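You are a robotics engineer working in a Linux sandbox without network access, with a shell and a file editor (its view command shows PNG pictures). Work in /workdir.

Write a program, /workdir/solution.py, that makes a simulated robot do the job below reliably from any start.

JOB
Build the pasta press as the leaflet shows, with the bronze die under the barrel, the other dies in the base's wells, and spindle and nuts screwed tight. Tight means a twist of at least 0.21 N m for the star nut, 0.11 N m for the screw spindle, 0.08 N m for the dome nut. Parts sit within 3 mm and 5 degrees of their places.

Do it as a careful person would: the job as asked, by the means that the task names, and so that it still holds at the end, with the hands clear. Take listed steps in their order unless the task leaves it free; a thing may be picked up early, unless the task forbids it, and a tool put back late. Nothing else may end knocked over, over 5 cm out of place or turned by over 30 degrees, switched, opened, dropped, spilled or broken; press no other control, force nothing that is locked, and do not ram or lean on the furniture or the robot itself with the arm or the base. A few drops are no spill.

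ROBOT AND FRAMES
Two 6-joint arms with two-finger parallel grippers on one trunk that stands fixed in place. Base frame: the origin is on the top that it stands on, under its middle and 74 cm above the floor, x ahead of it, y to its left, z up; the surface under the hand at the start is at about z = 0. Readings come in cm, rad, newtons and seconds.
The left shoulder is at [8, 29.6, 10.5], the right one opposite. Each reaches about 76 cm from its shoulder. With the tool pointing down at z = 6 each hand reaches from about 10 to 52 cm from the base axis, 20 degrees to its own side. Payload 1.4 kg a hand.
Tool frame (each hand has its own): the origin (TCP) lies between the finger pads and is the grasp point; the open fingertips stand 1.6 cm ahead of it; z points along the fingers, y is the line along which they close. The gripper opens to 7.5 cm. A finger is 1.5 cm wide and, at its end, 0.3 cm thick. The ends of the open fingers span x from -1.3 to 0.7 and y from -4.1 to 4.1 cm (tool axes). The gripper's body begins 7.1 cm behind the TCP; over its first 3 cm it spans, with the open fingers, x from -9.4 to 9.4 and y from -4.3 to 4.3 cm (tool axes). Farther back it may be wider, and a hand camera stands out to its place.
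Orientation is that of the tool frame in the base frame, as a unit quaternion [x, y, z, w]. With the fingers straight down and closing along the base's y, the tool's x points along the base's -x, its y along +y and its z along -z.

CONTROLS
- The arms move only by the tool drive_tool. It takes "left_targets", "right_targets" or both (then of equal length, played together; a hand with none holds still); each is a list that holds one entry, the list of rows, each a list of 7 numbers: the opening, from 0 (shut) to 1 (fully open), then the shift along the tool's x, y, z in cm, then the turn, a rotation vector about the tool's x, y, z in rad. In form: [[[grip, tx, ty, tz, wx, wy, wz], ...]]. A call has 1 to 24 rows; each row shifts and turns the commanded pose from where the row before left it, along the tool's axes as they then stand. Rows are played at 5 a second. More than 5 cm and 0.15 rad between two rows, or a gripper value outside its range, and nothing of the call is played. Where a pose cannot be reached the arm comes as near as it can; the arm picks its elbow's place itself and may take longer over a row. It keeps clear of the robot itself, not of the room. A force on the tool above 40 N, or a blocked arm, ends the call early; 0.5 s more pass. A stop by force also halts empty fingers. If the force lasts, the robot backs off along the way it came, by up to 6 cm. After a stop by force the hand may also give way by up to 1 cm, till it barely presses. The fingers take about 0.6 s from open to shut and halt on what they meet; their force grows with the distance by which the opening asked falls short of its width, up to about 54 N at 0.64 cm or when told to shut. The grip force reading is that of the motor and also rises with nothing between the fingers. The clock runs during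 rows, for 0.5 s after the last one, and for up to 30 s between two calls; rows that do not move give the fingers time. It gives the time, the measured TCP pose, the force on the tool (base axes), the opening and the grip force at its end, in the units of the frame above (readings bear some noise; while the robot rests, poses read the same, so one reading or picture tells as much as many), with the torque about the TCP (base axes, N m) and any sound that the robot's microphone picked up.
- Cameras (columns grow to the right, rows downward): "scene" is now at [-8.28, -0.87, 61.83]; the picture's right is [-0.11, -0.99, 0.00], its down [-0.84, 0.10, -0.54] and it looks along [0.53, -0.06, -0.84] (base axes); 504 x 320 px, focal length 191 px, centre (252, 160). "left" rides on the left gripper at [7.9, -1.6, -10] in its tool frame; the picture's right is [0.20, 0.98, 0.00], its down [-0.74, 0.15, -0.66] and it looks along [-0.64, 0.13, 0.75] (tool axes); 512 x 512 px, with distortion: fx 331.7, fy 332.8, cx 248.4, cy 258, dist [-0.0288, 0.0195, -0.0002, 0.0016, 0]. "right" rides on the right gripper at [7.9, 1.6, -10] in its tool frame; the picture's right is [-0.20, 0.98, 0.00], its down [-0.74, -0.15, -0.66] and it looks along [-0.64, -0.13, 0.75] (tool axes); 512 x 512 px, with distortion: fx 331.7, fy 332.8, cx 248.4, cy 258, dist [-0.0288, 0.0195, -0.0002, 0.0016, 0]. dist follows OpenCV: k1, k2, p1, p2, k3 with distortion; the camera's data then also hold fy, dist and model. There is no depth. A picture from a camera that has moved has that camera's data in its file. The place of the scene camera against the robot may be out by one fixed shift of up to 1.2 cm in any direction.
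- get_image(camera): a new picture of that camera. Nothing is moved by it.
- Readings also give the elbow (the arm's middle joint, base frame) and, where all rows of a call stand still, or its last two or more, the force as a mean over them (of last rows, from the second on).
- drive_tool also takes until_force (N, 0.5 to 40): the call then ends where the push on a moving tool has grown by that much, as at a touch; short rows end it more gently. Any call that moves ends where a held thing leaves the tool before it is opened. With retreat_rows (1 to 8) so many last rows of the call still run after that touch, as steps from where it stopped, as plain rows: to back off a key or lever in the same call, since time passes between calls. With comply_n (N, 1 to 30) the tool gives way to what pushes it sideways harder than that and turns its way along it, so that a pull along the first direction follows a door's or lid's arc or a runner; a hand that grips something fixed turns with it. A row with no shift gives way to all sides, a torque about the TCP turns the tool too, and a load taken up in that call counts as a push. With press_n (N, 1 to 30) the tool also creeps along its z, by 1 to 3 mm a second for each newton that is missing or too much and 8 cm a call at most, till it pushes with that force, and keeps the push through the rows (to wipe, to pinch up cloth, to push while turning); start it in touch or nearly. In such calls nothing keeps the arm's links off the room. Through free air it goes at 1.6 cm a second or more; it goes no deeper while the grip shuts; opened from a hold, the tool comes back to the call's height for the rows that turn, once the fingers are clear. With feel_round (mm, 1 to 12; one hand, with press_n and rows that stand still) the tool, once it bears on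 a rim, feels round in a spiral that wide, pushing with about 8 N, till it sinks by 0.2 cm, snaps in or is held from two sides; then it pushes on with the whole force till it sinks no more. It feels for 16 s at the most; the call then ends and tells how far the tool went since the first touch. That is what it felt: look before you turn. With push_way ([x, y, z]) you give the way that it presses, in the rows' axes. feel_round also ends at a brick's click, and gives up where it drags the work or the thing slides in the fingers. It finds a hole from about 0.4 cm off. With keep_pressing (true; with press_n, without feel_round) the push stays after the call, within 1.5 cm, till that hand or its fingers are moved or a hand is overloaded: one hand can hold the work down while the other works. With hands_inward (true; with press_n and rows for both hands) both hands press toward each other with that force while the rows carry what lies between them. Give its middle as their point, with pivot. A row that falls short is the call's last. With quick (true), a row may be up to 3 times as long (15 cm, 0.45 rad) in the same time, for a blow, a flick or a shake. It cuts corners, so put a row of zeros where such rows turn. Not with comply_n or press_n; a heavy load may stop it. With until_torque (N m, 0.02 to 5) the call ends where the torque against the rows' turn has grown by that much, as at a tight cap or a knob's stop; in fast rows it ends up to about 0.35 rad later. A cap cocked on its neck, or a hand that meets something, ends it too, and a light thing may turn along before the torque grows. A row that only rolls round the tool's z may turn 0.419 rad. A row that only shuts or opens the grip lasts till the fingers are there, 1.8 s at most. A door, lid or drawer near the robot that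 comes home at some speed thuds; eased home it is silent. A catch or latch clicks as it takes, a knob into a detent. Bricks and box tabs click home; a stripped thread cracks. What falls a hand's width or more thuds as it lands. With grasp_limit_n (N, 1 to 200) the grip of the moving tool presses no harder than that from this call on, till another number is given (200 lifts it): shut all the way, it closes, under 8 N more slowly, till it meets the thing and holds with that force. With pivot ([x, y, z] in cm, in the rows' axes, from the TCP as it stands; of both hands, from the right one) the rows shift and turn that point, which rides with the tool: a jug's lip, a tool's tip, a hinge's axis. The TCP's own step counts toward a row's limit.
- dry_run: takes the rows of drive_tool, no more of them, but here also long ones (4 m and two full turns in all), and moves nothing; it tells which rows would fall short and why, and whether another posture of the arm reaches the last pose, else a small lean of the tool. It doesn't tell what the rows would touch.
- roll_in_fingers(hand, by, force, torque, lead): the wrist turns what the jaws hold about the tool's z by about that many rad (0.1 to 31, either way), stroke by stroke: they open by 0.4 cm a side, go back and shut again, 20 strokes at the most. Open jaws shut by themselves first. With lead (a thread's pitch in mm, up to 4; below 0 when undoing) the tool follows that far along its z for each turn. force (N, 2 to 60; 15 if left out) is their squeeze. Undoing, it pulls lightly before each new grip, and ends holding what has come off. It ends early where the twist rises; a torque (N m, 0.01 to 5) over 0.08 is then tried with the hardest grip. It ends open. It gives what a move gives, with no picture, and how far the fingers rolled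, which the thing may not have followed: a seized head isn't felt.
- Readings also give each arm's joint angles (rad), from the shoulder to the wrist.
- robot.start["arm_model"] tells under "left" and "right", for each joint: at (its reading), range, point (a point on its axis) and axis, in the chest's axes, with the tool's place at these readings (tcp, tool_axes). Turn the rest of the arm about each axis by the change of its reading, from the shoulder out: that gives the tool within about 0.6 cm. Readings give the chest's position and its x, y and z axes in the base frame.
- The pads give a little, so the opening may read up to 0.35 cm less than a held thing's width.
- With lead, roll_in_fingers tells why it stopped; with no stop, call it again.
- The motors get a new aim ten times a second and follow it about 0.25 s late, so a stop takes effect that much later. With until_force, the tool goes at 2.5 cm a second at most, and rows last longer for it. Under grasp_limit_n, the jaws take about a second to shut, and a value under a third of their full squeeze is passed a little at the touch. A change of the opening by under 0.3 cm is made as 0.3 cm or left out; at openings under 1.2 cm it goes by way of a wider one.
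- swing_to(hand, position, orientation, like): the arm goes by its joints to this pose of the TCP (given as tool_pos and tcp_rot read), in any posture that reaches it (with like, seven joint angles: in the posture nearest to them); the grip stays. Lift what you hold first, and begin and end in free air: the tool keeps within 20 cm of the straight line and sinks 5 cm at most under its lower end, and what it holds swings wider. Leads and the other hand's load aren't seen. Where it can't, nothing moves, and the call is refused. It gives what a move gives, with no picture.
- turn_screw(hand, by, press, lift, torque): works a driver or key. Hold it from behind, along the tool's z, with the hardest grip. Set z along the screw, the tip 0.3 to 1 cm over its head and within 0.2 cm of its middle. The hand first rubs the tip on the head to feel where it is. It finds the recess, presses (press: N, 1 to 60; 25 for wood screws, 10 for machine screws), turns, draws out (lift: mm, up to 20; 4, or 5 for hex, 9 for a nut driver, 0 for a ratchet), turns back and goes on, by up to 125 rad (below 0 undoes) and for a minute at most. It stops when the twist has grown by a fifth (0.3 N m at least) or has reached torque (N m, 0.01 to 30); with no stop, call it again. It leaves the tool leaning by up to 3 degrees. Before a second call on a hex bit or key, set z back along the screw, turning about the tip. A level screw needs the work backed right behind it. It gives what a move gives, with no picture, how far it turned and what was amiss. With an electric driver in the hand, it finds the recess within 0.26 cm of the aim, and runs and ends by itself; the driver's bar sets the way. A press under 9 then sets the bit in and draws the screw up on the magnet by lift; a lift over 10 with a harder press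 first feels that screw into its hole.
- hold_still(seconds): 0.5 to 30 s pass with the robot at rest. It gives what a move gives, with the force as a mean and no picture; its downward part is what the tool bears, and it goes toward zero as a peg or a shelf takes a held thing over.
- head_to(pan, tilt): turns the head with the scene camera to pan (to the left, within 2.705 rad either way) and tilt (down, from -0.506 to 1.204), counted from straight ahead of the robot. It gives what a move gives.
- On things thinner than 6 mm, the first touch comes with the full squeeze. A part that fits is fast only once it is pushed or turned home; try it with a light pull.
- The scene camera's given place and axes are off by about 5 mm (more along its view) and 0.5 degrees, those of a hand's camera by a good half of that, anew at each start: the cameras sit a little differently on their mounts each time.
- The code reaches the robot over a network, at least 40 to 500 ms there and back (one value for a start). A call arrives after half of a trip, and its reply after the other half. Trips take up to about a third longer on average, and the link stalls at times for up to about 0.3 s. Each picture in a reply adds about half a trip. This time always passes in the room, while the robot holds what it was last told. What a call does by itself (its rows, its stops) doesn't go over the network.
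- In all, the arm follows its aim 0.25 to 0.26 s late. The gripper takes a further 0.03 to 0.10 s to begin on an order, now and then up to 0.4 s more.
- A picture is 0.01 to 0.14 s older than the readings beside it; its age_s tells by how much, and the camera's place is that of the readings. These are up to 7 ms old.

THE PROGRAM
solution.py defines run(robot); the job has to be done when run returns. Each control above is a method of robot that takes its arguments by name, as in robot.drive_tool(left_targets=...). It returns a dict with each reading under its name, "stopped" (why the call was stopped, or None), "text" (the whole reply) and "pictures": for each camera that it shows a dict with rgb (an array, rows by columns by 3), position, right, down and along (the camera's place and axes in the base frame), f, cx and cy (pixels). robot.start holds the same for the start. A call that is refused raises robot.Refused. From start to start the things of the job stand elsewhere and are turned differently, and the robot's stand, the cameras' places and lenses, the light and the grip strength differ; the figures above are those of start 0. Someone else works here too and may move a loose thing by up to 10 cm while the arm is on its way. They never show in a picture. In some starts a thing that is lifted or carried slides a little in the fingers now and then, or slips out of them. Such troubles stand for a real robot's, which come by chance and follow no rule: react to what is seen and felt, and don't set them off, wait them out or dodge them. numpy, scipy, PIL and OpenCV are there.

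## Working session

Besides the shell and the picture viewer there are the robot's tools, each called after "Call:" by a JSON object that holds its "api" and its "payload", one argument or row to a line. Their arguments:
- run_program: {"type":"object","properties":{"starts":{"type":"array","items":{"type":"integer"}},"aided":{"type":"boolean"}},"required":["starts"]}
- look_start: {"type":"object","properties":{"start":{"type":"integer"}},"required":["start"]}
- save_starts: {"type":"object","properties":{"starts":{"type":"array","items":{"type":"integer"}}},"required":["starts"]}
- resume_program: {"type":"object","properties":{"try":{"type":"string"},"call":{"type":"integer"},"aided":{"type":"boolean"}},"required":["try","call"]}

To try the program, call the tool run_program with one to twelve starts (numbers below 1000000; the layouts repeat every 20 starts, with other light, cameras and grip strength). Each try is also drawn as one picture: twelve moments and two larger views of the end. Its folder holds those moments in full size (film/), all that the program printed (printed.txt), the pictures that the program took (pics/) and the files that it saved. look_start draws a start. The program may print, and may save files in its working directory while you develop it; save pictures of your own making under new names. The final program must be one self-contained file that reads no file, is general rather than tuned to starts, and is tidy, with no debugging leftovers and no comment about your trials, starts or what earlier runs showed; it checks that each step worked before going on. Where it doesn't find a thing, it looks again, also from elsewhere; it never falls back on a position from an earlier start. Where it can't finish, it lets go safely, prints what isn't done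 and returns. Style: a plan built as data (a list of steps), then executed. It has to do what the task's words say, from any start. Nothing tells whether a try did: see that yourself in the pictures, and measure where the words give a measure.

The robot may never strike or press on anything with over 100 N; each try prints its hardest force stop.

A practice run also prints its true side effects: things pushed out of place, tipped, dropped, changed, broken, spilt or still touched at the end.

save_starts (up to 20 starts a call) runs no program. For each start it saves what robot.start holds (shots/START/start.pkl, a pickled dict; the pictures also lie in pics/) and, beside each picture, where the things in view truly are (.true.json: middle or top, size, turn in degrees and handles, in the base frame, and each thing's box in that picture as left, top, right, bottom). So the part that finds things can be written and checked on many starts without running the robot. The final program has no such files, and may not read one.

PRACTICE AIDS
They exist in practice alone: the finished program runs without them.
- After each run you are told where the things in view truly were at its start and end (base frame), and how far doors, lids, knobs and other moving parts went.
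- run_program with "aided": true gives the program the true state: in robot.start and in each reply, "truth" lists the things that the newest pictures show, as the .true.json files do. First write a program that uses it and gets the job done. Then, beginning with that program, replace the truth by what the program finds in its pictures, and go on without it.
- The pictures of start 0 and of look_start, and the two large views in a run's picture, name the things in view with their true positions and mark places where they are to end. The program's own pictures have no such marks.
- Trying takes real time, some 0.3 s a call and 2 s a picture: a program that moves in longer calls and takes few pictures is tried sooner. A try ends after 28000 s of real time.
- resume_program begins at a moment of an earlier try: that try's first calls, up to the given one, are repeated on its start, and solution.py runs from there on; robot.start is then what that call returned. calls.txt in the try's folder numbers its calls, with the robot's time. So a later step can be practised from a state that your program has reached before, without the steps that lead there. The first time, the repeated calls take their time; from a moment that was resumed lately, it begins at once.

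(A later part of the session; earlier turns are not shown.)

```bash
cd /workdir && cat src/30_vision.py src/40_belief.py
```

```text
# ---------------------------------------------------------------- fitting edges to pictures

LINEAR = ((np.arange(256) / 255) ** 2.2).astype(np.float32)


def camera_pose(picture):
    axes = np.column_stack([picture['right'], picture['down'], picture['along']])
    return pose(Rotation.from_matrix(axes).as_matrix(), picture['position'])


class View:
    """A picture, and the frame of the camera that took it."""

    def __init__(self, picture, camera):
        self.camera, self.pose = camera, camera.pose
        self.rgb = np.asarray(picture['rgb'], np.uint8)
        self.light = cv2.GaussianBlur(LINEAR[self.rgb], (0, 0), 0.7)
        self.focal = np.array([picture['f'], picture.get('fy', picture['f'])])
        self.centre = np.array([picture['cx'], picture['cy']]) - 0.5
        self.distortion = np.array(picture.get('dist', np.zeros(5)))
        self._map_edges()

    def _map_edges(self):
        """Thin edges as doubled-angle vectors, blurred to three widths."""
        smooth = cv2.GaussianBlur(self.rgb.astype(np.float32), (0, 0), 1.0)
        gx, gy = cv2.Sobel(smooth, -1, 1, 0, scale=1 / 8), cv2.Sobel(smooth, -1, 0, 1, scale=1 / 8)
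        a, b = (gx * gx - gy * gy).sum(2), 2 * (gx * gy).sum(2)
        size, angle = np.sqrt(np.hypot(a, b)), np.arctan2(b, a)
        v, u = np.indices(size.shape, np.float32)
        du, dv = np.cos(angle / 2), np.sin(angle / 2)
        ridge = np.all([size >= cv2.remap(size, u + s * du, v + s * dv, cv2.INTER_LINEAR) for s in BOTH], 0)
        self.grain = 2.0 * float(np.median(size)) + 1.5
        weight = ridge * size ** 2 / (size ** 2 + self.grain ** 2)
        vectors = np.dstack([weight * np.cos(angle), weight * np.sin(angle)]).astype(np.float32)
        self.maps = {blur: cv2.GaussianBlur(vectors, (0, 0), blur) * (2.5 * blur) for blur in (1, 2, 4)}

    @property
    def eye(self):
        return self.pose[:3, 3]

    def project(self, points):
        local = apply(inv(self.pose), points)
        depth = np.maximum(local[..., 2], 0.5)
        x, y = np.clip(local[..., 0] / depth, -3, 3), np.clip(local[..., 1] / depth, -3, 3)
        k1, k2, p1, p2, _ = self.distortion
        r2 = x * x + y * y
        grow = 1 + k1 * r2 + k2 * r2 * r2
        bent = np.stack([x * grow + 2 * p1 * x * y + p2 * (r2 + 2 * x * x),
                         y * grow + 2 * p2 * x * y + p1 * (r2 + 2 * y * y)], -1)
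        return np.where(local[..., 2:] > 0.5, bent * self.focal + self.centre, -999)

    def covers(self, pixels):
        return ((pixels > 3) & (pixels < np.array(self.rgb.shape[1::-1]) - 4)).all(-1)

    def flow(self, points, pivot):
        """How the points' pixels move (n x 2 x 6) under a small shift and turn about pivot."""
        local = apply(inv(self.pose), points)
        J = np.zeros((len(points), 2, 3))
        J[:, 0, 0], J[:, 1, 1] = self.focal[:, None] / local[:, 2]
        J[:, :, 2] = -local[:, :2] * self.focal / local[:, 2:] ** 2
        J = J @ self.pose[:3, :3].T
        return np.concatenate([J, -J @ skew(points - pivot)], 2)

    def crossings(self, pixels, normals, reach):
        """Offsets and weights of the edges that cross each normal.

        Edges are placed in linear light, where the lens's blur does not shift them.
        """
        offsets = np.arange(-reach - 0.5, reach + 0.75, 0.5)
        along = normals[:, None, ::-1] * [-1, 1]
        profile = 0
        for side in (-1.5, 0, 1.5):
            at = (pixels[:, None] + offsets[:, None] * normals[:, None] + side * along).astype(np.float32)
            profile = profile + cv2.remap(self.light, at, None, cv2.INTER_CUBIC, borderMode=cv2.BORDER_REPLICATE) / 3
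        change = norm(profile[:, 2:] - profile[:, :-2])
        a, b, c = change[:, :-2], change[:, 1:-1], change[:, 2:]
        peak = (b > a) & (b >= c)
        contrast = 116 * b / (profile[:, 2:-2].mean(2).clip(0) + 0.01) ** 0.55
        weight = peak * contrast ** 2 / (contrast ** 2 + self.grain ** 2)
        weight *= 0.35 + 0.65 * contrast / (contrast.max(1, keepdims=True) + 1e-6)
        return offsets[2:-2] + 0.25 * peak * (a - c) / np.minimum(a - 2 * b + c, -1e-9), weight


def outline(shape, eye, step):
    """Points and tangents, about step apart, on those edges of a shape that an eye sees."""
    found = []  # points, tangents, and the ways in which the points must border on air

    def circle(s, radius, z, outward, up):
        n = ring(int(np.clip(2 * np.pi * radius / step, 10, 72)))
        found.append((n * radius + [s.x, s.y, z], np.cross([0, 0, 1], n), n * outward + [0, 0, up]))

    def line(p, q, air):
        way = np.subtract(q, p)
        count = int(np.clip(norm(way) / step, 1, 50))
        found.append((p + (np.arange(count)[:, None] + 0.5) / count * way,
                      np.tile(way / norm(way), (count, 1)), np.tile(air, (count, 1))))

    for s in shape:
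        if s.form == 'line':
            line(s[1:4], s[4:7], [0, 0, 0])
        elif s.form == 'box':
            for k in BOTH:
                for z, up in ((s.z0, 1), (s.z1, -1)):
                    line([s.x - s.a, s.y + k * s.b, z], [s.x + s.a, s.y + k * s.b, z], [0, k, up])
                    line([s.x + k * s.a, s.y - s.b, z], [s.x + k * s.a, s.y + s.b, z], [k, 0, up])
                for m in BOTH:
                    line([s.x + k * s.a, s.y + m * s.b, s.z0], [s.x + k * s.a, s.y + m * s.b, s.z1], [k, m, 0])
        elif s.form == 'tube':
            for z, up in ((s.z0, 1), (s.z1, -1)):
                circle(s, s.a, z, 1, up)
                if s.b:
                    circle(s, s.b, z, -1, up)
            x, y = eye[:2] - [s.x, s.y]
            for k in BOTH:
                n = rz(np.arctan2(y, x) + k * np.arccos(min(1, s.a / np.hypot(x, y))))[:, 0]
                line(n * s.a + [s.x, s.y, s.z0], n * s.a + [s.x, s.y, s.z1], n)
        elif s.form == 'mark':
            circle(s, s.a, s.z1, 0, 1)
        elif s.form == 'torus':
            n = ring(int(np.clip(2 * np.pi * s.a / step, 16, 60)))
            core, along = n * (s.a + s.b) / 2 + [s.x, s.y, (s.z0 + s.z1) / 2], np.cross([0, 0, 1], n)
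            side = np.cross(along, eye - core)
            side /= norm(side)[:, None]
            found.extend((core + k * side * (s.a - s.b) / 2, along, k * side) for k in BOTH)
        elif s.form == 'dome':
            middle = np.array([s.x, s.y, s.z1 - s.a])
            u = np.cross(eye - middle, [0, 0, 1])
            v = np.cross(u, eye - middle)
            u, v = u / norm(u), v / norm(v)
            angle = np.linspace(0.3, np.pi - 0.3, 16)[:, None]
            n = np.cos(angle) * u + np.sin(angle) * v
            found.append((middle + s.a * n, np.cos(angle) * v - np.sin(angle) * u, n))
    points, tangents, air = (np.concatenate(column) for column in zip(*found))
    keep = np.ones(len(points), bool)
    for s in shape:
        if s.form in ('box', 'tube'):
            keep &= (distance(s, points + 0.04 * air) >= 0) & ~hides(s, points, eye)
    return points[keep], tangents[keep]


Fit = namedtuple('Fit', 'z information share count')
NO_FIT = Fit(None, None, 0.0, 0)


class Match:
    """The fit of a shape to a view. The shape may move from pose T by spread @ z about pivot,
    with z a priori standard normal; hidden(points) tells what other things cover."""

    def __init__(self, view, shape, T, spread, pivot, hidden):
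        self.view, self.shape, self.T, self.spread, self.pivot, self.hidden = view, shape, T, spread, pivot, hidden

    def edges(self, z):
        """Points, pixels and pixel normals of the visible edges."""
        view, T = self.view, nudge(self.T, self.spread @ z, self.pivot)
        range_ = norm(view.eye - self.pivot)
        points, tangents = outline(self.shape, apply(inv(T), view.eye), 4 * range_ / view.focal[0])
        points = apply(T, points)
        pixels = view.project(points)
        along = view.project(points + 0.01 * tangents @ T[:3, :3].T) - pixels
        keep = view.covers(pixels) & (norm(along) > 0.002 * view.focal[0] / range_)
        if keep.any():
            keep[keep] = ~self.hidden(points[keep])
        return points[keep], pixels[keep], along[keep, ::-1] * [-1, 1] / norm(along[keep])[:, None]

    def search(self):
        """A few good values of z, by random trials that narrow down."""
        size = self.spread.shape[1]
        points, pixels, normals = self.edges(np.zeros(size))
        if len(points) < 8:
            return []
        random = np.random.default_rng(1)
        some = random.permutation(len(points))[:160]
        flow = self.view.flow(points[some], self.pivot) @ self.spread
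        values, axes = np.linalg.eigh(np.einsum('nik,nil->kl', flow, flow) / len(some))
        widths = np.sqrt(np.maximum(values, 1e-9))
        if widths.max() < 1.3:
            return [np.zeros(size)]
        pixels, flow = pixels[some].astype(np.float32), flow.reshape(-1, size).astype(np.float32)
        nx, ny = normals[some].T.astype(np.float32)
        doubled = np.column_stack([nx * nx - ny * ny, 2 * nx * ny])
        trials = 1.3 * random.standard_normal((int(np.clip(12 * np.prod(np.maximum(widths / 4, 1)), 200, 9000)), size))
        trials[0] = 0
        for blur, keep, jitter in ((4, 30, 4), (4, 24, 3), (2, 16, 2), (2, 12, 1.5), (1, 8, 1), (1, 6, 0.6), (1, 3, 0)):
            at = pixels + (trials.astype(np.float32) @ flow.T).reshape(len(trials), -1, 2)
            agreement = (cv2.remap(self.view.maps[blur], at, None, cv2.INTER_LINEAR) * doubled).sum(2)
            order = np.argsort(0.004 * (trials ** 2).sum(1) - np.minimum(agreement, 0.8).mean(1))
            moves, best = trials @ axes * widths, []
            while len(order) and len(best) < keep:
                best.append(order[0])
                order = order[norm(moves[order] - moves[order[0]]) > 1.5 * blur + 1]
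            trials = trials[best]
            if jitter:
                steps = random.standard_normal((len(best), 24, size)) * np.minimum(jitter / widths, 0.6) @ axes.T
                steps[:, 0] = 0
                trials = (trials[:, None] + steps).reshape(-1, size)
        return list(trials)

    def refine(self, z, rounds=((1.6, 1.2, 1.0), (1.0, 0.8, 0.7), (0.7, 0.7, 0.7))):
        """The fit to a fraction of a pixel, with the share of the edge points that met an edge."""
        for widths in rounds:
            points, pixels, normals = self.edges(z)
            if len(points) < 8:
                return NO_FIT
            flow = self.view.flow(points, self.pivot + self.spread[:3] @ z)
            J = np.einsum('ni,nij->nj', normals, flow) @ self.spread
            offsets, weights = self.view.crossings(pixels, normals, 4)
            step = np.zeros(len(z))
            for width in widths:
                votes = weights * np.exp(-0.5 * ((offsets - (J @ step)[:, None]) / width) ** 2)
                total = votes.sum(1)
                trust = total / (total + 0.15) / 1.2 ** 2
                information = (J.T * trust) @ J + np.eye(len(z))
                step = np.linalg.solve(information, J.T @ (trust * (votes * offsets).sum(1) / (total + 1e-9)) - z)
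            z = z + step
        return Fit(z, information, float(np.minimum(total / 0.6, 1).mean()), len(points))

    def best(self):
        def merit(fit):
            return fit.share * fit.count / (fit.count + 10) - 0.004 * fit.z @ fit.z if fit.count else -1
        fits = [self.refine(z, ((1.6, 1.2, 1.0, 0.8),)) for z in self.search()]
        fit = max(fits, key=merit, default=NO_FIT)
        return self.refine(fit.z, ((1.0, 0.8, 0.7), (0.7, 0.7, 0.7))) if fit.count else NO_FIT


# ---------------------------------------------------------------- what the robot believes

class Belief:
    """The joint covariance of all errors. Each owner holds six of them and takes their corrections."""

    def __init__(self):
        self.covariance, self.owners = np.zeros((0, 0)), []

    def admit(self, owner):
        self.owners.append(owner)
        self.covariance = np.pad(self.covariance, (0, 6))
        return slice(len(self.covariance) - 6, len(self.covariance))

    def loosen(self, slot, spread, keep=1.0):
        """Scales a slot's errors by keep and adds new ones, given as six deviations or a 6 x 6 factor."""
        spread = np.diag(spread) if np.ndim(spread) == 1 else spread
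        self.covariance[slot] *= keep
        self.covariance[:, slot] *= keep
        self.covariance[slot, slot] += spread @ spread.T

    def spread(self, jacobian, noise=0.0):
        """A 6 x k factor of the covariance of a move."""
        scale = np.array([1, 1, 1, 10, 10, 10])
        values, axes = np.linalg.eigh((jacobian @ self.covariance @ jacobian.T + noise) * scale * scale[:, None])
        real = values > 1e-8
        return axes[:, real] * np.sqrt(values[real]) / scale[:, None]

    def update(self, jacobian, spread, fit):
        gain = self.covariance @ jacobian.T @ np.linalg.pinv(spread).T
        self.covariance -= gain @ (np.eye(len(fit.z)) - np.linalg.inv(fit.information)) @ gain.T
        self.covariance = (self.covariance + self.covariance.T) / 2
        for owner, error in zip(self.owners, (gain @ fit.z).reshape(-1, 6)):
            owner.correct(error)


class Frame:
    """An uncertain pose, relative to a parent (a frame or an arm) or to the table."""

    def __init__(self, belief, parent, relative, spread):
        self.belief, self.slot = belief, belief.admit(self)
        self.put(parent, relative, spread)

    def put(self, parent, relative, spread):
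        self.parent, self.relative = parent, relative
        self.belief.loosen(self.slot, spread, keep=0.0)

    def loosen(self, spread):
        self.belief.loosen(self.slot, spread)

    @property
    def pose(self):
        return self.relative if self.parent is None else self.parent.pose @ self.relative

    def jacobian(self, point):
        """How a point that rides with this frame moves with all errors."""
        J = np.zeros((6, len(self.belief.covariance))) if self.parent is None else self.parent.jacobian(point)
        J[:, self.slot] += lever(self.pose, point)
        return J

    def correct(self, error):
        self.relative = self.relative @ pose(Rotation.from_rotvec(error[3:]).as_matrix(), error[:3])


class Offsets:
    """Uncertain errors of an arm's six joint readings."""

    def __init__(self, belief, spread):
        self.values, self.slot = np.zeros(6), belief.admit(self)
        belief.loosen(self.slot, spread)

    def correct(self, error):
        self.values = self.values + error


class Thing(Frame):
    def __init__(self, belief, name, parent, relative, spread):
        self.name, self.mounted = name, False
        super().__init__(belief, parent, relative, spread)

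    @property
    def kind(self):
        return KINDS[self.name]

    @property
    def middle(self):
        return apply(self.pose, [0, 0, self.kind.height / 2])


def standing(kind, place, turn=0.1, height=0.02):
    """The spread of a thing that stands upright."""
    return [place, place, height, 0, 0, turn if kind.fold else 0]
```

```bash
cd /workdir && cat src/50_arm.py
```

```text
# ---------------------------------------------------------------- an arm

SIDES = {'left': -1, 'right': 1}
JOINT_LOW = np.array([-2.583, -1.536, 0.4, -1.536, 0.035, -2.059])
JOINT_HIGH = np.array([3.019, 2.059, 3.054, 1.536, 3.107, 2.059])
UPPER_ARM, FOREARM, WRIST, HAND = 26.4, np.array([24.5, 0, 6]), 7.4, np.array([4.4, 0, 16.63])
FULL_WIDTH = 7.5

LAG = np.array([6.8, 7.7, 5.0, 10.2, 11.0, 10.9]) * 1e-3    # by which friction holds a joint behind its command
LOAD_LAG = np.array([0, 0.57, 0.36, 0.87, 1.8, 0]) * 1e-3   # the same, for each cm of the hand's lever on the joint
DROOP = np.array([0, 0.12, 0.15, -0.15, 0.7, 0]) * 1e-3     # by which a joint yields, for each cm of that lever
BACKLASH = np.array([2.8, 0.8, 0.3, 0.2, 1.5, 0.8]) * 1e-3  # by which a link trails its motor
SAG = np.array([0, 5, 6, 2, 0, 0]) * 1e-3
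OFFSET_SPREAD = np.array([12, 10, 10, 25, 30, 25]) * 1e-3
DRIFT_SPREAD = np.full(6, 4e-3)                       # the part of the offsets that changes with posture


def cut_block(near, far):
    return np.array([[[[x, y, z] for x in (front, back)] for y in (0, thick)] for z, front, back, thick in (near, far)])


# Cuts through a finger: z along the tool, x of its front and back, and its thickness.
FINGER_CUTS = ((1.55, 0.68, -0.7, 0.3), (-1.5, 0.85, -2.8, 0.65), (-4.4, 0.87, -4.9, 1.9),
               (-5.8, 0.9, -9.0, 2.6), (-7.1, 0.9, -9.4, 2.6))
FINGER_BLOCKS = [cut_block(a, b) for a, b in zip(FINGER_CUTS, FINGER_CUTS[1:])]
RAIL_BLOCK = cut_block((-5.9, 0.9, -9.2, 8.6), (-9.3, 0.5, -9.2, 8.6)) - [0, 4.3, 0]
FINGER_PLANES = [np.unique(ConvexHull(b.reshape(-1, 3)).equations.round(6), axis=0) for b in FINGER_BLOCKS]
RAIL_PLANES = np.unique(ConvexHull(RAIL_BLOCK.reshape(-1, 3)).equations.round(6), axis=0)
FINGER_POINTS = np.concatenate([lattice(b, step) for b, step in zip(FINGER_BLOCKS, (0.8, 1.2, 1.5, 1.5))])
RAIL_POINTS = lattice(RAIL_BLOCK, 1.3)
# The right hand's motor, camera stalk and camera, as balls (x, y, z, radius); the left hand mirrors it.
HAND_BALLS = np.array([[-4.4, 0, z, 3.0] for z in (-10, -12, -14, -16.5)] + [[-8.5, 0, -11, 1.8]]
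                      + [[x, 0.12 * (x + 4.4), -11.5, 0.9] for x in np.arange(-1, 8, 1.2)] + [[8.7, 1.7, -10.9, 1.8]])
# Balls that hold the open fingers and their rail, to keep the two hands apart.
COARSE_BALLS = np.array([[x, y, -6.5, 3.6] for x in (-1.8, -6.5) for y in (-3.4, 3.4)]
                        + [[x, s * 4.2, z, r] for s in BOTH for x, z, r in ((-1.5, -2.5, 2.4), (-0.3, 0.3, 1.5))])
# Balls along the links: weights of the shoulder, elbow, wrist, heel and the heel's axis, then the radius.
LINK_BALLS = np.array([[1 - t, t, 0, 0, 0, 4.0] for t in np.linspace(0, 1, 8)]
                      + [[0, 1 - t, t, 0, 0, 4.2] for t in np.linspace(0, 1, 9)]
                      + [[0, 0, 0.5, 0.5, 0, 3.6], [0, 0, 0, 1, 0, 3.6], [0, 0, 0, 1, 5, 3.4], [0, 0, 0, 1, 7, 3.4]])
ALLOWANCE = 0.04  # for the arm's errors, per cm from the grasp point
# The edges of the open fingers that the hand's own camera sees, for the near and the far finger.
FINGER_EDGES = {1: ((0.28, 0.67, 2.1), (-0.76, -2.58, -4.16)), -1: ((0.29, 0.6, 2.03), (-0.56, -2.86, -5.21))}


def chain(side, q):
    """The tool's pose, and a point on and the direction of each joint's axis."""
    turn = rz(side * q[0])
    foot = np.array([6, -30 * side, 10.5])
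    shoulder = foot + 2 * turn[:, 0]
    elbow = shoulder + UPPER_ARM * (turn @ ry(q[1]))[:, 2]
    wrist = elbow + turn @ ry(q[1] + q[2] - np.pi / 2) @ FOREARM
    link = turn @ ry(q[1] + q[2] + q[3] - np.pi)
    heel = wrist - WRIST * link[:, 2]
    R = link @ rx(-side * (q[4] - np.pi / 2)) @ rz(-side * q[5]) @ DOWN
    axes = np.array([[0, 0, side], turn[:, 1], turn[:, 1], turn[:, 1], -side * link[:, 0], side * R[:, 2]])
    return pose(R, heel + R @ HAND), np.array([foot, shoulder, elbow, wrist, heel, heel]), axes


def joints_for(side, T):
    """The joint angles that give a tool pose, or None if it lies too far away."""
    x, y, z = T[:3, 3] - T[:3, :3] @ HAND - [6, -30 * side, 10.5]
    turn = np.arctan2(y, x)
    M = rz(-turn) @ T[:3, :3] @ DOWN
    pitch = np.arctan2(M[0, 2], M[2, 2])
    r, z = np.hypot(x, y) - 2 + WRIST * np.sin(pitch), z + WRIST * np.cos(pitch)
    forearm = norm(FOREARM)
    cosine = (r * r + z * z - UPPER_ARM ** 2 - forearm ** 2) / (2 * UPPER_ARM * forearm)
    if abs(cosine) > 1:
        return None
    bend = np.arccos(cosine)
    shoulder = np.arctan2(r, z) - np.arctan2(forearm * np.sin(bend), UPPER_ARM + forearm * cosine)
    elbow = bend + np.arctan2(FOREARM[2], FOREARM[0])
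    return np.array([side * turn, shoulder, elbow, pitch + np.pi - shoulder - elbow,
                     side * np.arcsin(np.clip(M[1, 2], -1, 1)) + np.pi / 2, -side * np.arctan2(M[1, 0], M[1, 1])])


def friction(side, q):
    """How far each joint stays behind a moving command, and how far weight pulls it off."""
    T, points, axes = chain(side, q)
    levers = (np.cross(apply(T, [-4.4, 0, -11]) - points, [0, 0, -1]) * axes).sum(1)
    levers[1] = (levers[1] + UPPER_ARM * np.sin(q[1])) / 2
    return LAG + LOAD_LAG * np.abs(levers), DROOP * levers


def leeway(q):
    """How far the joints are from their limits."""
    return -1.0 if q is None else min((q - JOINT_LOW).min(), (JOINT_HIGH - q).min())


def sweep(change):
    """About how far a change of the joints moves the arm's fastest point."""
    return norm(change * [55, 55, 45, 32, 26, 14])


def carry(T, balls):
    return np.column_stack([apply(T, balls[:, :3]), balls[:, 3]])


def between(a, b):
    """The least distance between two sets of balls."""
    return (cdist(a[:, :3], b[:, :3]) - a[:, 3:] - b[:, 3]).min()


class Body(namedtuple('Body', 'links coarse fine')):
    def gaps(self, obstacles):
        """The room from the table and from each obstacle, up to 4 cm."""
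        links = obstacles.gaps(self.links[4:]).min(1)
        hand = obstacles.gaps(self.coarse).min(1)
        close = hand < 3
        hand[close] = obstacles.gaps(self.fine, close).min(1)
        table = min((balls[:, 2] - balls[:, 3]).min() for balls in (self.links[4:], self.fine))
        return np.append(table, np.minimum(links, hand)).clip(max=4)

    def apart(self, other):
        return between(np.vstack(self[:2]), np.vstack(other[:2]))

    @property
    def elbow_room(self):
        """The room between the hand and its own upper arm."""
        return between(self.links[:7], np.vstack([self.links[len(LINK_BALLS):], self.coarse])) + 1


def behind(planes, points, eye, grow):
    """Which points a convex block hides from an eye."""
    depth = -(points @ planes[:, :3].T + planes[:, 3] - grow)
    rate = (eye - points) @ planes[:, :3].T + 1e-12
    enter = np.where(rate < 0, depth / rate, 0).max(1)
    return np.maximum(enter, 0) < np.where(rate > 0, depth / rate, 1).min(1)


class Arm:
    """An arm: its state as read, its true pose as believed, and its moves."""

    def __init__(self, robot, belief, name):
        self.robot, self.belief, self.name, self.side = robot, belief, name, SIDES[name]
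        self.foot = shift(6, -30 * self.side, 10.5)
        self.mount = Frame(belief, None, self.foot @ pose(ry(-0.01), (0, 0, -0.25)), [0.5, 0.3, 0.25, 0.006, 0.008, 0.003])
        self.offsets, self.drift = Offsets(belief, OFFSET_SPREAD), Offsets(belief, DRIFT_SPREAD)
        self.command = self.read_pose(robot.start)
        self.q = joints_for(self.side, self.command)
        self.goal = self.q.copy()
        self.heading = np.zeros(6)  # -1 to 1: the way that each joint moved last
        self.trim = np.zeros(6)     # added to the commands
        self.adrift = False
        self.width, self.grip, self.load = robot.start[name + '_grip_width'], 1.0, None
        self.rest = joints_for(self.side, aim((22, -42 * self.side, 26), -30 * self.side, 40))
        self.calibrations = 0
        self.lens = inv(self.command) @ camera_pose(robot.start['pictures'][name])
        self.camera = Frame(belief, self, self.lens, [0.3, 0.3, 0.3, 0.005, 0.005, 0.005])

    # The model.

    def read_pose(self, reply):
        return pose(Rotation.from_quat(reply[self.name + '_tcp_rot']).as_matrix(), reply[self.name + '_tool_pos'])

    def note_pose(self, T):
        q = joints_for(self.side, T)
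        keep = np.exp(-norm(q - self.q) / 0.8)
        self.drift.values = keep * self.drift.values
        self.belief.loosen(self.drift.slot, DRIFT_SPREAD * np.sqrt(1 - keep ** 2), keep)
        self.q = q

    def note(self, reply):
        self.note_pose(self.read_pose(reply))
        self.width = reply[self.name + '_grip_width']

    @property
    def error(self):
        return self.offsets.values + self.drift.values + SAG - BACKLASH * self.heading

    def chain(self, q):
        T, points, axes = chain(self.side, q + self.error)
        move = self.mount.relative @ inv(self.foot)
        return move @ T, apply(move, points), axes @ move[:3, :3].T

    @property
    def pose(self):
        return self.chain(self.q)[0]

    def jacobian(self, point):
        _, points, axes = self.chain(self.q)
        J = self.mount.jacobian(point)
        J[:, self.offsets.slot] = J[:, self.drift.slot] = np.hstack([np.cross(axes, point - points), axes]).T
        return J

    def solve(self, T):
        """The joint readings at which the tool truly has this pose, or None."""
        q = joints_for(self.side, self.foot @ inv(self.mount.relative) @ T)
        q = None if q is None else q - self.error
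        return q if leeway(q) > 0.02 else None

    def finger_edges(self):
        lines = []
        for near, (thickness, back) in FINGER_EDGES.items():
            def at(x, y, z):
                return x, (y + self.width / 2) * near * self.side, z
            outer = [at(x, y, z) for x, y, z in zip((0.65, 0.85, 0.85), thickness, (1.46, -1.48, -4.9))]
            inner = [at(0.65, 0, 1.46)] + [at(x, 0, z) for x, z in zip(back, (1.46, -1.48, -4.9))]
            path = outer[::-1] + inner
            lines += [Solid('line', *p, *q) for p, q in zip(path, path[1:])]
        return lines

    def link_balls(self, q):
        """The tool's pose, and balls for the upper arm, the forearm, the wrist and the hand's motor and camera."""
        T, points, axes = self.chain(q)
        links = LINK_BALLS[:, :5] @ np.vstack([points[1:5], -self.side * axes[4]])
        return T, np.vstack([np.column_stack([links, LINK_BALLS[:, 5]]), carry(T, HAND_BALLS * [1, self.side, 1, 1])])

    def body(self, q, width, loaded=True):
        """Balls round the arm and its load, and fine ones for the fingers and the load alone."""
        T, links = self.link_balls(q)
        coarse, fine = [COARSE_BALLS], [(FINGER_POINTS + [0, width / 2, 0]) * [1, s, 1] for s in BOTH] + [RAIL_POINTS]
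        if self.load and loaded:
            fine.append(apply(self.load.relative, self.load.kind.skin))
            coarse.append(np.insert(fine[-1][::3], 3, 1.0, 1))
        fine = np.vstack(fine)
        links[:, 3] += np.minimum(ALLOWANCE * norm(links[:, :3] - T[:3, 3]), 1.0)
        return Body(links, carry(T, np.vstack(coarse)), carry(T, np.column_stack([fine, ALLOWANCE * norm(fine)])))

    def hides(self, points, eye, q=None, width=None, grow=0.08):
        """Which points the arm hides from an eye."""
        T, balls = self.link_balls(self.q if q is None else q)
        local, seen_from = apply(inv(T), points), apply(inv(T), eye)
        hidden = behind(RAIL_PLANES, local, seen_from, 2 * grow)
        half = [0, (self.width if width is None else width) / 2, 0]
        for s in BOTH:
            for planes in FINGER_PLANES:
                hidden |= behind(planes, local * [1, s, 1] - half, seen_from * [1, s, 1] - half, grow)
        if norm(seen_from - self.lens[:3, 3]) > 3:
            way, to_balls = points - eye, balls[:, :3] - eye
            part = np.clip(way @ to_balls.T / (way ** 2).sum(1)[:, None], 0, 1)
            hidden |= (norm(part[..., None] * way[:, None] - to_balls) < balls[:, 3]).any(1)
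        return hidden

    # The moves.

    def lead(self, q):
        """The command that brings the joints to these readings."""
        lag, droop = friction(self.side, q)
        return q + self.heading * lag - droop + self.trim

    def row(self, T):
        """The row that takes the command to a pose, rounded as the robot plays it."""
        step = twist(inv(self.command) @ T)
        step = np.append(step[:3].round(2), step[3:].round(4))
        self.command = self.command @ pose(Rotation.from_rotvec(step[3:]).as_matrix(), step[:3])
        return [float(self.grip)] + step.tolist()

    def follow(self, path, grips=None, **options):
        """Moves through joint readings, about one a row, each command leading by what friction holds back."""
        rows, at = [], joints_for(self.side, self.command)
        for q, self.grip in zip(path, grips or [self.grip] * len(path)):
            self.heading = np.clip(self.heading + (q - self.goal) / 0.001, -1, 1)
            self.goal = q
            lead = np.clip(self.lead(q), JOINT_LOW + 0.002, JOINT_HIGH - 0.002)
            step = twist(inv(self.command) @ chain(self.side, lead)[0])
            for between_ in np.linspace(at, lead, int(max(norm(step[:3]) / 4.6, norm(step[3:]) / 0.14)) + 2)[1:]:
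                rows.append(self.row(chain(self.side, between_)[0]))
            at = lead
        for first in range(0, len(rows), 24):
            reply = self.robot.drive_tool(**{self.name + '_targets': [rows[first:first + 24]]}, **options)
            self.note(reply)
            if reply['stopped'] or any('out of reach' in key for key in reply):
                self.command, self.goal = self.read_pose(reply), self.q.copy()
                self.heading, self.trim, self.adrift = np.zeros(6), np.zeros(6), True
                raise Halted(f"the {self.name} arm {reply['stopped'] or 'fell short'}")
        return reply

    def realign(self):
        """Sets the command anew, which a stop has left known only roughly."""
        T = chain(self.side, self.lead(self.goal))[0]
        position, orientation = T[:3, 3].round(2), Rotation.from_matrix(T[:3, :3]).as_quat().round(4)
        self.note(self.robot.swing_to(hand=self.name, position=position.tolist(), orientation=orientation.tolist(),
                                      like=np.insert(self.goal, 2, 0).tolist()))
        self.command, self.adrift = pose(Rotation.from_quat(orientation).as_matrix(), position), False

    def set_width(self, width):
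        return self.follow([self.goal] * 2, [width / FULL_WIDTH] * 2)

    def paced(self, waypoints, pace=lambda q: 2.0):
        """Readings along straight lines in joint space, at most pace(q) apart, easing into ends and corners."""
        corners = [self.goal]
        for q in waypoints:
            corners += list(np.linspace(corners[-1], q, int(sweep(q - corners[-1]) / 1.5) + 2)[1:])
        corners = np.array(corners)[np.append(True, sweep(np.diff(corners, axis=0)) > 1e-6)]
        if len(corners) < 3:
            return corners[-1:]
        steps = sweep(np.diff(corners, axis=0))
        bends = sweep(np.diff(np.diff(corners, axis=0) / steps[:, None], axis=0))
        speeds = [0.4] + [min(pace(q), 1.5 / (bend + 0.1)) for q, bend in zip(corners[1:], bends)] + [0.4]
        marks = np.append(0, np.cumsum(steps))
        speeds = np.sqrt((np.square(speeds) + 2.0 * np.abs(marks[:, None] - marks)).min(1))
        times = np.append(0, np.cumsum(2 * steps / (speeds[1:] + speeds[:-1])))
        rows = np.linspace(0, times[-1], int(times[-1]) + 2)[1:]
        return np.column_stack([np.interp(rows, times, joint) for joint in corners.T])

    def line(self, T, step=1.0):
        """Joint readings along the straight line from the goal to a tool pose."""
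        start = self.chain(self.goal)[0]
        move = twist(inv(start) @ T)
        count = int(max(norm(move[:3]), 20 * norm(move[3:])) / step) + 1
        path = [self.solve(start @ pose(Rotation.from_rotvec(move[3:] * t).as_matrix(), move[:3] * t))
                for t in np.linspace(0, 1, count + 1)[1:]]
        if any(q is None for q in path):
            raise Trouble(f'the {self.name} arm cannot reach that far')
        return path

    def slide(self, T, step=1.0, **options):
        """Moves the tool along a straight line, step cm a row."""
        path = self.line(T, step)
        return self.follow(path + path[-1:], **options)

    def move(self, x=0.0, y=0.0, z=0.0, step=1.0, **options):
        """Shifts the goal along the world's axes."""
        return self.slide(shift(x, y, z) @ self.chain(self.goal)[0], step, **options)

    def approach(self, T, tolerance):
        """Comes to a pose with every joint moving as it must to go on downward.

        Friction then holds each joint back alike each time, so that what is missed can be trimmed away.
        """
        q, onward = self.solve(T), self.solve(shift(z=-0.5) @ T)
        if q is None or onward is None:
            raise Trouble(f'the {self.name} arm cannot reach that far')
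        heading = np.where(onward >= q, 1.0, -1.0)
        back = (onward - q) * 0.6 + 0.9 * heading * friction(self.side, q)[0]
        q = q + BACKLASH * (heading - self.heading)
        for gain in (0.75, 0.5, 0.4):
            self.follow([q - back * share for share in (1, 1, 1, 0.7, 0.45, 0.25, 0.1, 0, 0)])
            self.trim = self.trim + gain * (q - self.q)
            miss = self.pose[:3, 3] - T[:3, 3]
            log('   approach', 10 * miss)  # DEBUG
            if norm(miss / tolerance) < 1:
                break

    def wiggle(self, radius):
        """Circles round the goal, out to a radius and back."""
        T = self.chain(self.goal)[0]
        sizes = radius * np.sin(np.linspace(0.3, np.pi, 22))
        self.follow([self.solve(shift(*size * way) @ T) for size, way in zip(sizes, np.tile(ring(7), (4, 1)))])

    def rise(self):
        """Lifts the hand straight out of whatever stands round it, leaning it as the height demands."""
        T, _, axes = chain(self.side, self.goal)
        self.follow(self.paced([joints_for(self.side, nudge(T, np.append([0, 0, lift], -lean * axes[1]), T[:3, 3]))
                                for lift, lean in ((3, 0.09), (9, 0.45), (12, 0.62))]))
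```

```bash
cd /workdir && cat src/60_world.py src/70_planner.py
```

```text
# ---------------------------------------------------------------- the table as the robot knows it

SEEN = 0.42  # the share of a thing's edges that must show, for it to count as seen
ROOMY = 1.6  # the room that an arm keeps on its way
ORIGIN = np.zeros(3)
RAY = np.array([0, -0.26, 0.966])  # in a hand camera's axes: the middle of what the fingers leave free


class World:
    """The arms and the things: looking at them, and finding ways between them."""

    def __init__(self, robot):
        self.robot, self.belief = robot, Belief()
        self.arms = [Arm(robot, self.belief, name) for name in SIDES]
        self.head = Frame(self.belief, None, np.eye(4), np.zeros(6))
        self.things = []
        self.random = np.random.default_rng(0)

    def other(self, arm):
        return self.arms[arm is self.arms[0]]

    def add(self, name, parent, relative, spread):
        self.things.append(Thing(self.belief, name, parent, relative, spread))
        return self.things[-1]

    def all(self, name):
        return [thing for thing in self.things if thing.name == name]

    def the(self, name):
        return self.all(name)[0]

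    # Looking.

    def look(self, arm):
        """A view from a hand. Its open fingers tell where the camera sits on it."""
        picture = self.robot.get_image(camera=arm.name)['pictures'][arm.name]
        arm.note_pose(camera_pose(picture) @ inv(arm.lens))
        view = View(picture, arm.camera)
        if arm.width > FULL_WIDTH - 0.1 and arm.calibrations < 6:
            pivot = arm.pose[:3, 3]
            noise = np.diag([0.05, 0.05, 0.05, 0.004, 0.004, 0.004]) ** 2
            fit = self.fit(view, arm, arm.finger_edges(), pivot, noise, lambda points: np.zeros(len(points), bool))
            arm.calibrations += fit.share > SEEN
        return view

    def look_down(self):
        """A view from the head."""
        picture = self.robot.get_image(camera='scene')['pictures']['scene']
        self.head.put(None, camera_pose(picture), [0.6, 0.6, 0.8, 0.008, 0.008, 0.008])
        return View(picture, self.head)

    def fit(self, view, frame, shape, pivot, noise, hidden, needed=SEEN):
        """Fits a shape to a view and, if it shows well enough, corrects the belief by it."""
        jacobian = frame.jacobian(pivot) - view.camera.jacobian(pivot)
        spread = self.belief.spread(jacobian, noise)
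        fit = Match(view, shape, frame.pose, spread, pivot, hidden).best()
        if fit.count < 20:
            return NO_FIT
        if fit.share > needed and fit.z @ fit.z < 40:
            self.belief.update(jacobian, spread, fit)
            view.pose = view.camera.pose
            return fit
        return fit._replace(share=min(fit.share, needed))

    def observe(self, view, thing, needed=SEEN):
        """Fits a thing to a view; tells what share of its edges showed, or None if it is out of sight."""
        ray = thing.middle - view.eye
        noise = np.diag([0.02, 0.02, 0.02, 0.004, 0.004, 0.004]) ** 2
        noise[:3, :3] += np.outer(ray, ray) * 0.006 ** 2
        fit = self.fit(view, thing, thing.kind.shape, thing.middle, noise, self.cover(view.eye, [thing]), needed)
        return fit.share if fit.count else None

    def study(self, view, things):
        """Observes things, the best known first; tells the shares by thing."""
        def doubt(thing):
            return np.trace(self.belief.covariance[thing.slot, thing.slot]) - thing.kind.radius
        return {thing: self.observe(view, thing) for thing in sorted(things, key=doubt)}

    def doubt(self, thing, other):
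        """The standard deviations of a thing's pose against another's."""
        jacobian = thing.jacobian(thing.pose[:3, 3]) - other.jacobian(thing.pose[:3, 3])
        return np.sqrt(np.diag(jacobian @ self.belief.covariance @ jacobian.T))

    def near(self, point, radius):
        return [thing for thing in self.things
                if thing.kind.colour and norm(thing.middle[:2] - point[:2]) < radius + thing.kind.radius]

    def cover(self, eye, spared, arms=None):
        """A test of which points the arms, and all things but the spared ones, hide from an eye."""
        blocks = [(inv(thing.pose), thing.kind, thing.middle) for thing in self.things if thing not in spared]

        def hidden(points):
            result = np.zeros(len(points), bool)
            for arm in self.arms if arms is None else arms:
                result |= arm.hides(points, eye)
            ways = points - eye
            for to_local, kind, middle in blocks:
                part = np.clip(ways @ (middle - eye) / (ways ** 2).sum(1), 0, 1)
                close = norm(eye + part[:, None] * ways - middle) < np.hypot(kind.radius, kind.height / 2)
                if close.any():
                    local, seen_from = apply(to_local, points[close]), apply(to_local, eye)
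                    result[close] |= np.any([hides(s, local, seen_from) for s in kind.shape if s.form != 'mark'], 0)
            return result
        return hidden

    # Keeping clear.

    def obstacles(self, spared=()):
        """The robot's fixed parts and all things that are neither held nor spared."""
        placed = [(thing.pose, thing.kind.shape) for thing in self.things
                  if thing not in spared and thing.parent not in self.arms] + [(np.eye(4), STAND)]
        return Obstacles([(T, s) for T, shape in placed for s in shape if s.form != 'mark'])

    def apart(self, arm, q, other_q):
        """The room between the two arms."""
        return arm.body(q, FULL_WIDTH).apart(self.other(arm).body(other_q, FULL_WIDTH))

    def travel(self, arm, goal, width=None):
        """Moves an arm to joint readings by a free way, the slower the less room there is.

        Once the hand is out in the open, its fingers go to width.
        """
        obstacles, other = self.obstacles(), self.other(arm).body(self.other(arm).q, FULL_WIDTH)

        def room_for(opening):
            def room(q):
                body = arm.body(q, opening)
                return min(body.gaps(obstacles).min(), body.apart(other), body.elbow_room)
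            return room

        tight, room = room_for(arm.width), room_for(width or arm.width)
        way_out, way_in = self.exit(arm, arm.goal, tight), self.exit(arm, goal, room)
        if room(way_out[-1]) < ROOMY - 0.3:
            way_out += self.exit(arm, way_out[-1], room)
        waypoints = self.route(arm, way_out[-1], way_in[-1], room)
        arm.trim = np.zeros(6)
        if arm.adrift:
            arm.follow(arm.paced(way_out, lambda q: 1.0))
            arm.realign()
            way_out = way_out[-1:]
        path = arm.paced(way_out[1:] + waypoints + way_in[-2::-1], lambda q: np.clip(0.6 + 1.5 * tight(q), 0.8, 5.5))
        out = np.argmin(sweep(path - way_out[-1]))
        arm.follow(path, [arm.grip] * out + [width / FULL_WIDTH if width else arm.grip] * (len(path) - out))
        miss = twist(inv(arm.chain(goal)[0]) @ arm.pose)  # DEBUG
        log('   travel', arm.name, miss)  # DEBUG

    def exit(self, arm, q, room):
        """The best straight way from joint readings, upward or backward, to where there is room."""
        T, first, best = arm.chain(q)[0], room(q), (-np.inf, [q])
        for up, back, lean in ((1, 0, 0), (0, 1, 0), (0.6, 0.6, 0), (1, 0, 0.03), (-0.3, 1.1, 0), (0.3, 0.8, -0.03)):
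            way, gaps = [q], [first]
            while gaps[-1] < ROOMY and len(way) < 16 and gaps[-1] > min(first, 0.6) - 0.25:
                size = len(way)
                step = arm.solve(shift(z=up * size) @ T @ pose(ry(lean * size), (0, 0, -back * size)))
                if step is None:
                    break
                way.append(step)
                gaps.append(room(step))
            merit = 3 * min(gaps) + min(gaps[-1], ROOMY) - 0.06 * len(way)
            best = max(best, (merit, way), key=lambda option: option[0])
        return best[1]

    def route(self, arm, start, goal, room):
        """The waypoints after start, from a roadmap whose edges are checked as they are needed."""
        margin = min(ROOMY - 0.3, room(start) - 0.15, room(goal) - 0.15)

        def free(a, b):
            length, done = sweep(b - a), 0.0
            while done < length:
                spare = room(a + (b - a) * done / length) - margin
                if spare < 0:
                    return False
                done += max(spare, 1.0)
            return True

        if margin > -0.3 and free(start, goal):
            return [goal]
        nodes, checked = [start, goal], {}
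        for _ in range(5 if margin > -0.3 else 0):
            nodes += [q for q in self.samples(arm, start, goal) if q is not None and room(q) > margin + 0.5]
            lengths = sweep(np.array(nodes)[:, None] - nodes) + 6
            for (i, j), is_free in checked.items():
                lengths[i, j] = lengths[j, i] = lengths[i, j] * is_free
            for _ in range(60):
                before, path = dijkstra(lengths, indices=1, return_predecessors=True)[1], [0]
                while before[path[-1]] >= 0:
                    path.append(before[path[-1]])
                if path[-1] != 1:
                    break
                for i, j in zip(path, path[1:]):
                    if (i, j) not in checked:
                        checked[i, j] = free(nodes[i], nodes[j])
                    if not checked[i, j]:
                        lengths[i, j] = lengths[j, i] = 0
                        break
                else:
                    return [nodes[i] for i in path[1:]]
        raise Blocked(f'no free way for the {arm.name} arm')

    def samples(self, arm, start, goal):
        """Joint readings above and behind both ends of a way, and round about between them."""
        for q in (start, goal):
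            T = arm.chain(q)[0]
            for size in (4, 8, 13, 20):
                up, back = self.random.uniform(0, size, 2)
                yield arm.solve(shift(z=up) @ T @ pose(ry(self.random.uniform(0, 0.035 * size)), (0, 0, -back)))
                near = q + self.random.normal([0, -1, 0, -1, 0, 0], 1) * 0.015 * size
                yield near if leeway(near) > 0.05 else None
        for _ in range(14):
            q = self.random.dirichlet([1, 1, 0.6]) @ np.array([start, goal, arm.rest])
            q += self.random.normal([0, -0.2, 0, -0.15, 0, 0], 0.22)
            yield q if leeway(q) > 0.05 else None

    # Choosing where to look from.

    def viewpoints(self, arm, point, ranges):
        """Joint readings and camera places that put a point in the free part of a hand's picture."""
        lens, (x, y, _) = arm.camera.relative, point - arm.foot[:3, 3]
        for azimuth, tilt, roll, range_ in self.random.uniform([-120, -15, -1.25, ranges[0]], [120, 70, 1.25, ranges[1]],
                                                               (2500, 4)):
            R = aim(ORIGIN, np.degrees(np.arctan2(y, x)) + azimuth, tilt)[:3, :3] @ rz(roll ** 3)
            eye = point - range_ * R @ lens[:3, :3] @ RAY
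            q = arm.solve(pose(R, eye - R @ lens[:3, 3]))
            if leeway(q) > 0.08 and eye[2] > point[2]:
                yield q, eye

    def vantage(self, arm, points, ranges, merit, spared=(), busy=(), blocked=None):
        """The joint readings from which a hand sees points best, by merit(eye).

        It keeps clear of the other arm at all readings in busy; blocked(eye) tells what that arm will hide.
        """
        options = [(merit(eye) * np.exp(-sweep(q - arm.goal) / 600), q, eye)
                   for q, eye in self.viewpoints(arm, points.mean(0), ranges)]
        obstacles, best, best_q = self.obstacles(), 0.0, None
        others = [self.other(arm).body(q, FULL_WIDTH) for q in busy]
        for worth, q, eye in sorted(options, key=lambda option: -option[0]):
            if worth <= best:
                break
            body = arm.body(q, FULL_WIDTH)
            if min([body.elbow_room, body.gaps(obstacles).min()] + [body.apart(other) for other in others]) > 2:
                hidden = self.cover(eye, spared, [])(points) | arm.hides(points, eye, q)
                worth *= 1 - (hidden | (blocked(eye) if blocked else False)).mean()
                if worth > best:
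                    best, best_q = worth, q
        if best_q is None:
            raise Trouble(f'no place for the {arm.name} hand to look from')
        return best_q


# ---------------------------------------------------------------- choosing grasps

# hold is the tool's pose in the thing's frame; turn is the thing's turn at the place where it goes.
Grasp = namedtuple('Grasp', 'cost arm hold turn')
# A stroke turns a thing clockwise, by size, from the turn start.
Stroke = namedtuple('Stroke', 'arm hold start size')
TURNING = 0.75  # the room beside a thing for each finger, as the hand swings back round it
PAD = shift(z=0.9)  # the middle of what the fingers hold, in the tool's frame
TURNS = np.radians(np.arange(0, 360, 10))


def hold_for(kind, tilt, grip):
    height = kind.tips + 0.65 * np.cos(np.radians(tilt)) + 0.68 * np.sin(np.radians(tilt))
    return aim((*grip[:2], height), grip[2], tilt) @ inv(PAD)


def lift_for(kind):
    """How far above its grasp a hand is clear of a thing."""
    return max(5.0, kind.height - kind.tips + 1.5)


def opening(kind, room):
    return min(FULL_WIDTH, kind.width + 2 * room)


class Planner:
    """Finds the arm and the grasp by which a thing gets from where it is to a place."""

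    def __init__(self, world):
        self.world = world

    def strain(self, arm, tool, heights, width, obstacles, limit=np.inf):
        """How awkward a tool pose is at these heights above it; infinite if it cannot be had."""
        readings = [arm.solve(shift(z=height) @ tool) for height in heights]
        least = min(leeway(q) for q in readings)
        if least < 0.06:
            return np.inf
        cost = np.exp(-least / 0.1) + 0.25 * (readings[0][4] - np.pi / 2) ** 2 + 0.05 * readings[0][5] ** 2
        crowding = 0.0
        for q in readings:
            if cost + crowding >= limit:
                return np.inf
            body = arm.body(q, width, loaded=False)
            gaps = body.gaps(obstacles)
            if gaps.min() < 0.03 or body.elbow_room < 0.5:
                return np.inf
            crowding = max(crowding, 1.2 * np.exp(-gaps[1:] / 0.45).sum())
        return cost + crowding

    def best_turn(self, arm, place, hold, turns, heights, width, obstacles):
        """The least strain of a hold over some turns of a place about its own axis, and that turn."""
        best = (np.inf, 0.0)
        for turn in turns:
            tool = place @ upright(yaw=turn) @ hold
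            best = min(best, (self.strain(arm, tool, heights, width, obstacles, best[0]), turn))
        return best

    def swing(self, arm, place, hold, heights, width, obstacles):
        """The widest range of turns through which a hold can screw a thing: its start and its size."""
        free = [self.strain(arm, place @ upright(yaw=turn) @ hold, heights, width, obstacles, 2.4) < 2.4
                for turn in TURNS]
        runs = [(np.roll(free, -k - 1)[::-1].tolist() + [False]).index(False) for k in range(len(TURNS))]
        return TURNS[np.argmax(runs)], (max(runs) - 1) * TURNS[1]

    def stroke(self, thing, place, heights, at_hand):
        """The best way to screw a thing that stands on its thread, if need be with the arm that is not at hand."""
        kind, obstacles, strokes = thing.kind, self.world.obstacles([thing]), []
        for arm in self.world.arms:
            for tilt in (40, 50, 60, 30, 70):
                hold = hold_for(kind, tilt, kind.grips[0])
                strokes.append(Stroke(arm, hold, *self.swing(arm, place, hold, heights, opening(kind, TURNING), obstacles)))
        best = max(strokes, key=lambda stroke: min(stroke.size, 2.1) + 0.25 * (stroke.arm is at_hand))
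        if best.size < 0.3:
            raise Trouble(f'no hand can turn the {thing.name}')
        return best

    def direct(self, thing, source, place, heights, screwed=False):
        """The best grasp that takes a thing at source and lowers it to place from these heights, or None."""
        kind, obstacles = thing.kind, self.world.obstacles([thing])
        turns = TURNS[::len(TURNS) // kind.fold] if kind.fold else TURNS
        best = Grasp(np.inf, None, None, None)
        for rank, tilt in enumerate(kind.tilts):
            for arm in self.world.arms:
                for grip in kind.grips:
                    hold, cost = hold_for(kind, tilt, grip), 0.12 * rank + 0.6 * abs(grip[1]) * (kind.width > 3)
                    if cost < best.cost:
                        strain, taken = self.best_turn(arm, source, hold, turns, (0, lift_for(kind)),
                                                       opening(kind, 0.8), obstacles)
                        cost += strain
                    if cost >= best.cost:
                        continue
                    if screwed:
                        put, size = self.swing(arm, place, hold, heights, opening(kind, 0.4), obstacles)
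                        cost += 1.5 / size if size > 0.6 else np.inf
                    else:
                        strain, put = self.best_turn(arm, place, hold, turns if kind.fold == 2 else TURNS, heights,
                                                     opening(kind, 0.4), obstacles)
                        cost += strain
                    if cost < best.cost:
                        best = Grasp(cost, arm, upright(yaw=taken) @ hold, put - taken)
        return best if best.arm else None

    def free_spots(self, thing):
        """Places on the table, in front of and beside the press, with room round them; the best first."""
        base, obstacles = self.world.the('base').pose, self.world.obstacles([thing])
        spots = apply(base, [(x, y, 0) for x in range(-24, 5, 4) for y in range(-30, 31, 4)])
        room = obstacles.gaps(np.insert(spots + [0, 0, 0.5], 3, thing.kind.radius, 1)).min(0)
        worth = np.minimum(room, 7) - 0.3 * norm(spots - [24, 0, 0])
        return [spots[k] for k in np.argsort(-worth) if room[k] > 1.5]

    def staged(self, thing, place, heights, screwed):
        """A grasp that puts a thing down where another one can take it on to place; that spot; the cost of both."""
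        best = (None, None, np.inf)
        for spot in self.free_spots(thing)[:14]:
            for yaw in TURNS[:18:3] if thing.kind.fold == 2 else [0.0]:
                stage = upright(*spot, yaw)
                second = self.direct(thing, stage, place, heights, screwed)
                first = second and second.cost < best[2] and self.direct(thing, thing.pose, stage, (0, 5))
                if first and first.cost + second.cost < best[2]:
                    best = (first, stage, first.cost + second.cost)
            if best[2] < 3:
                break
        return best
```

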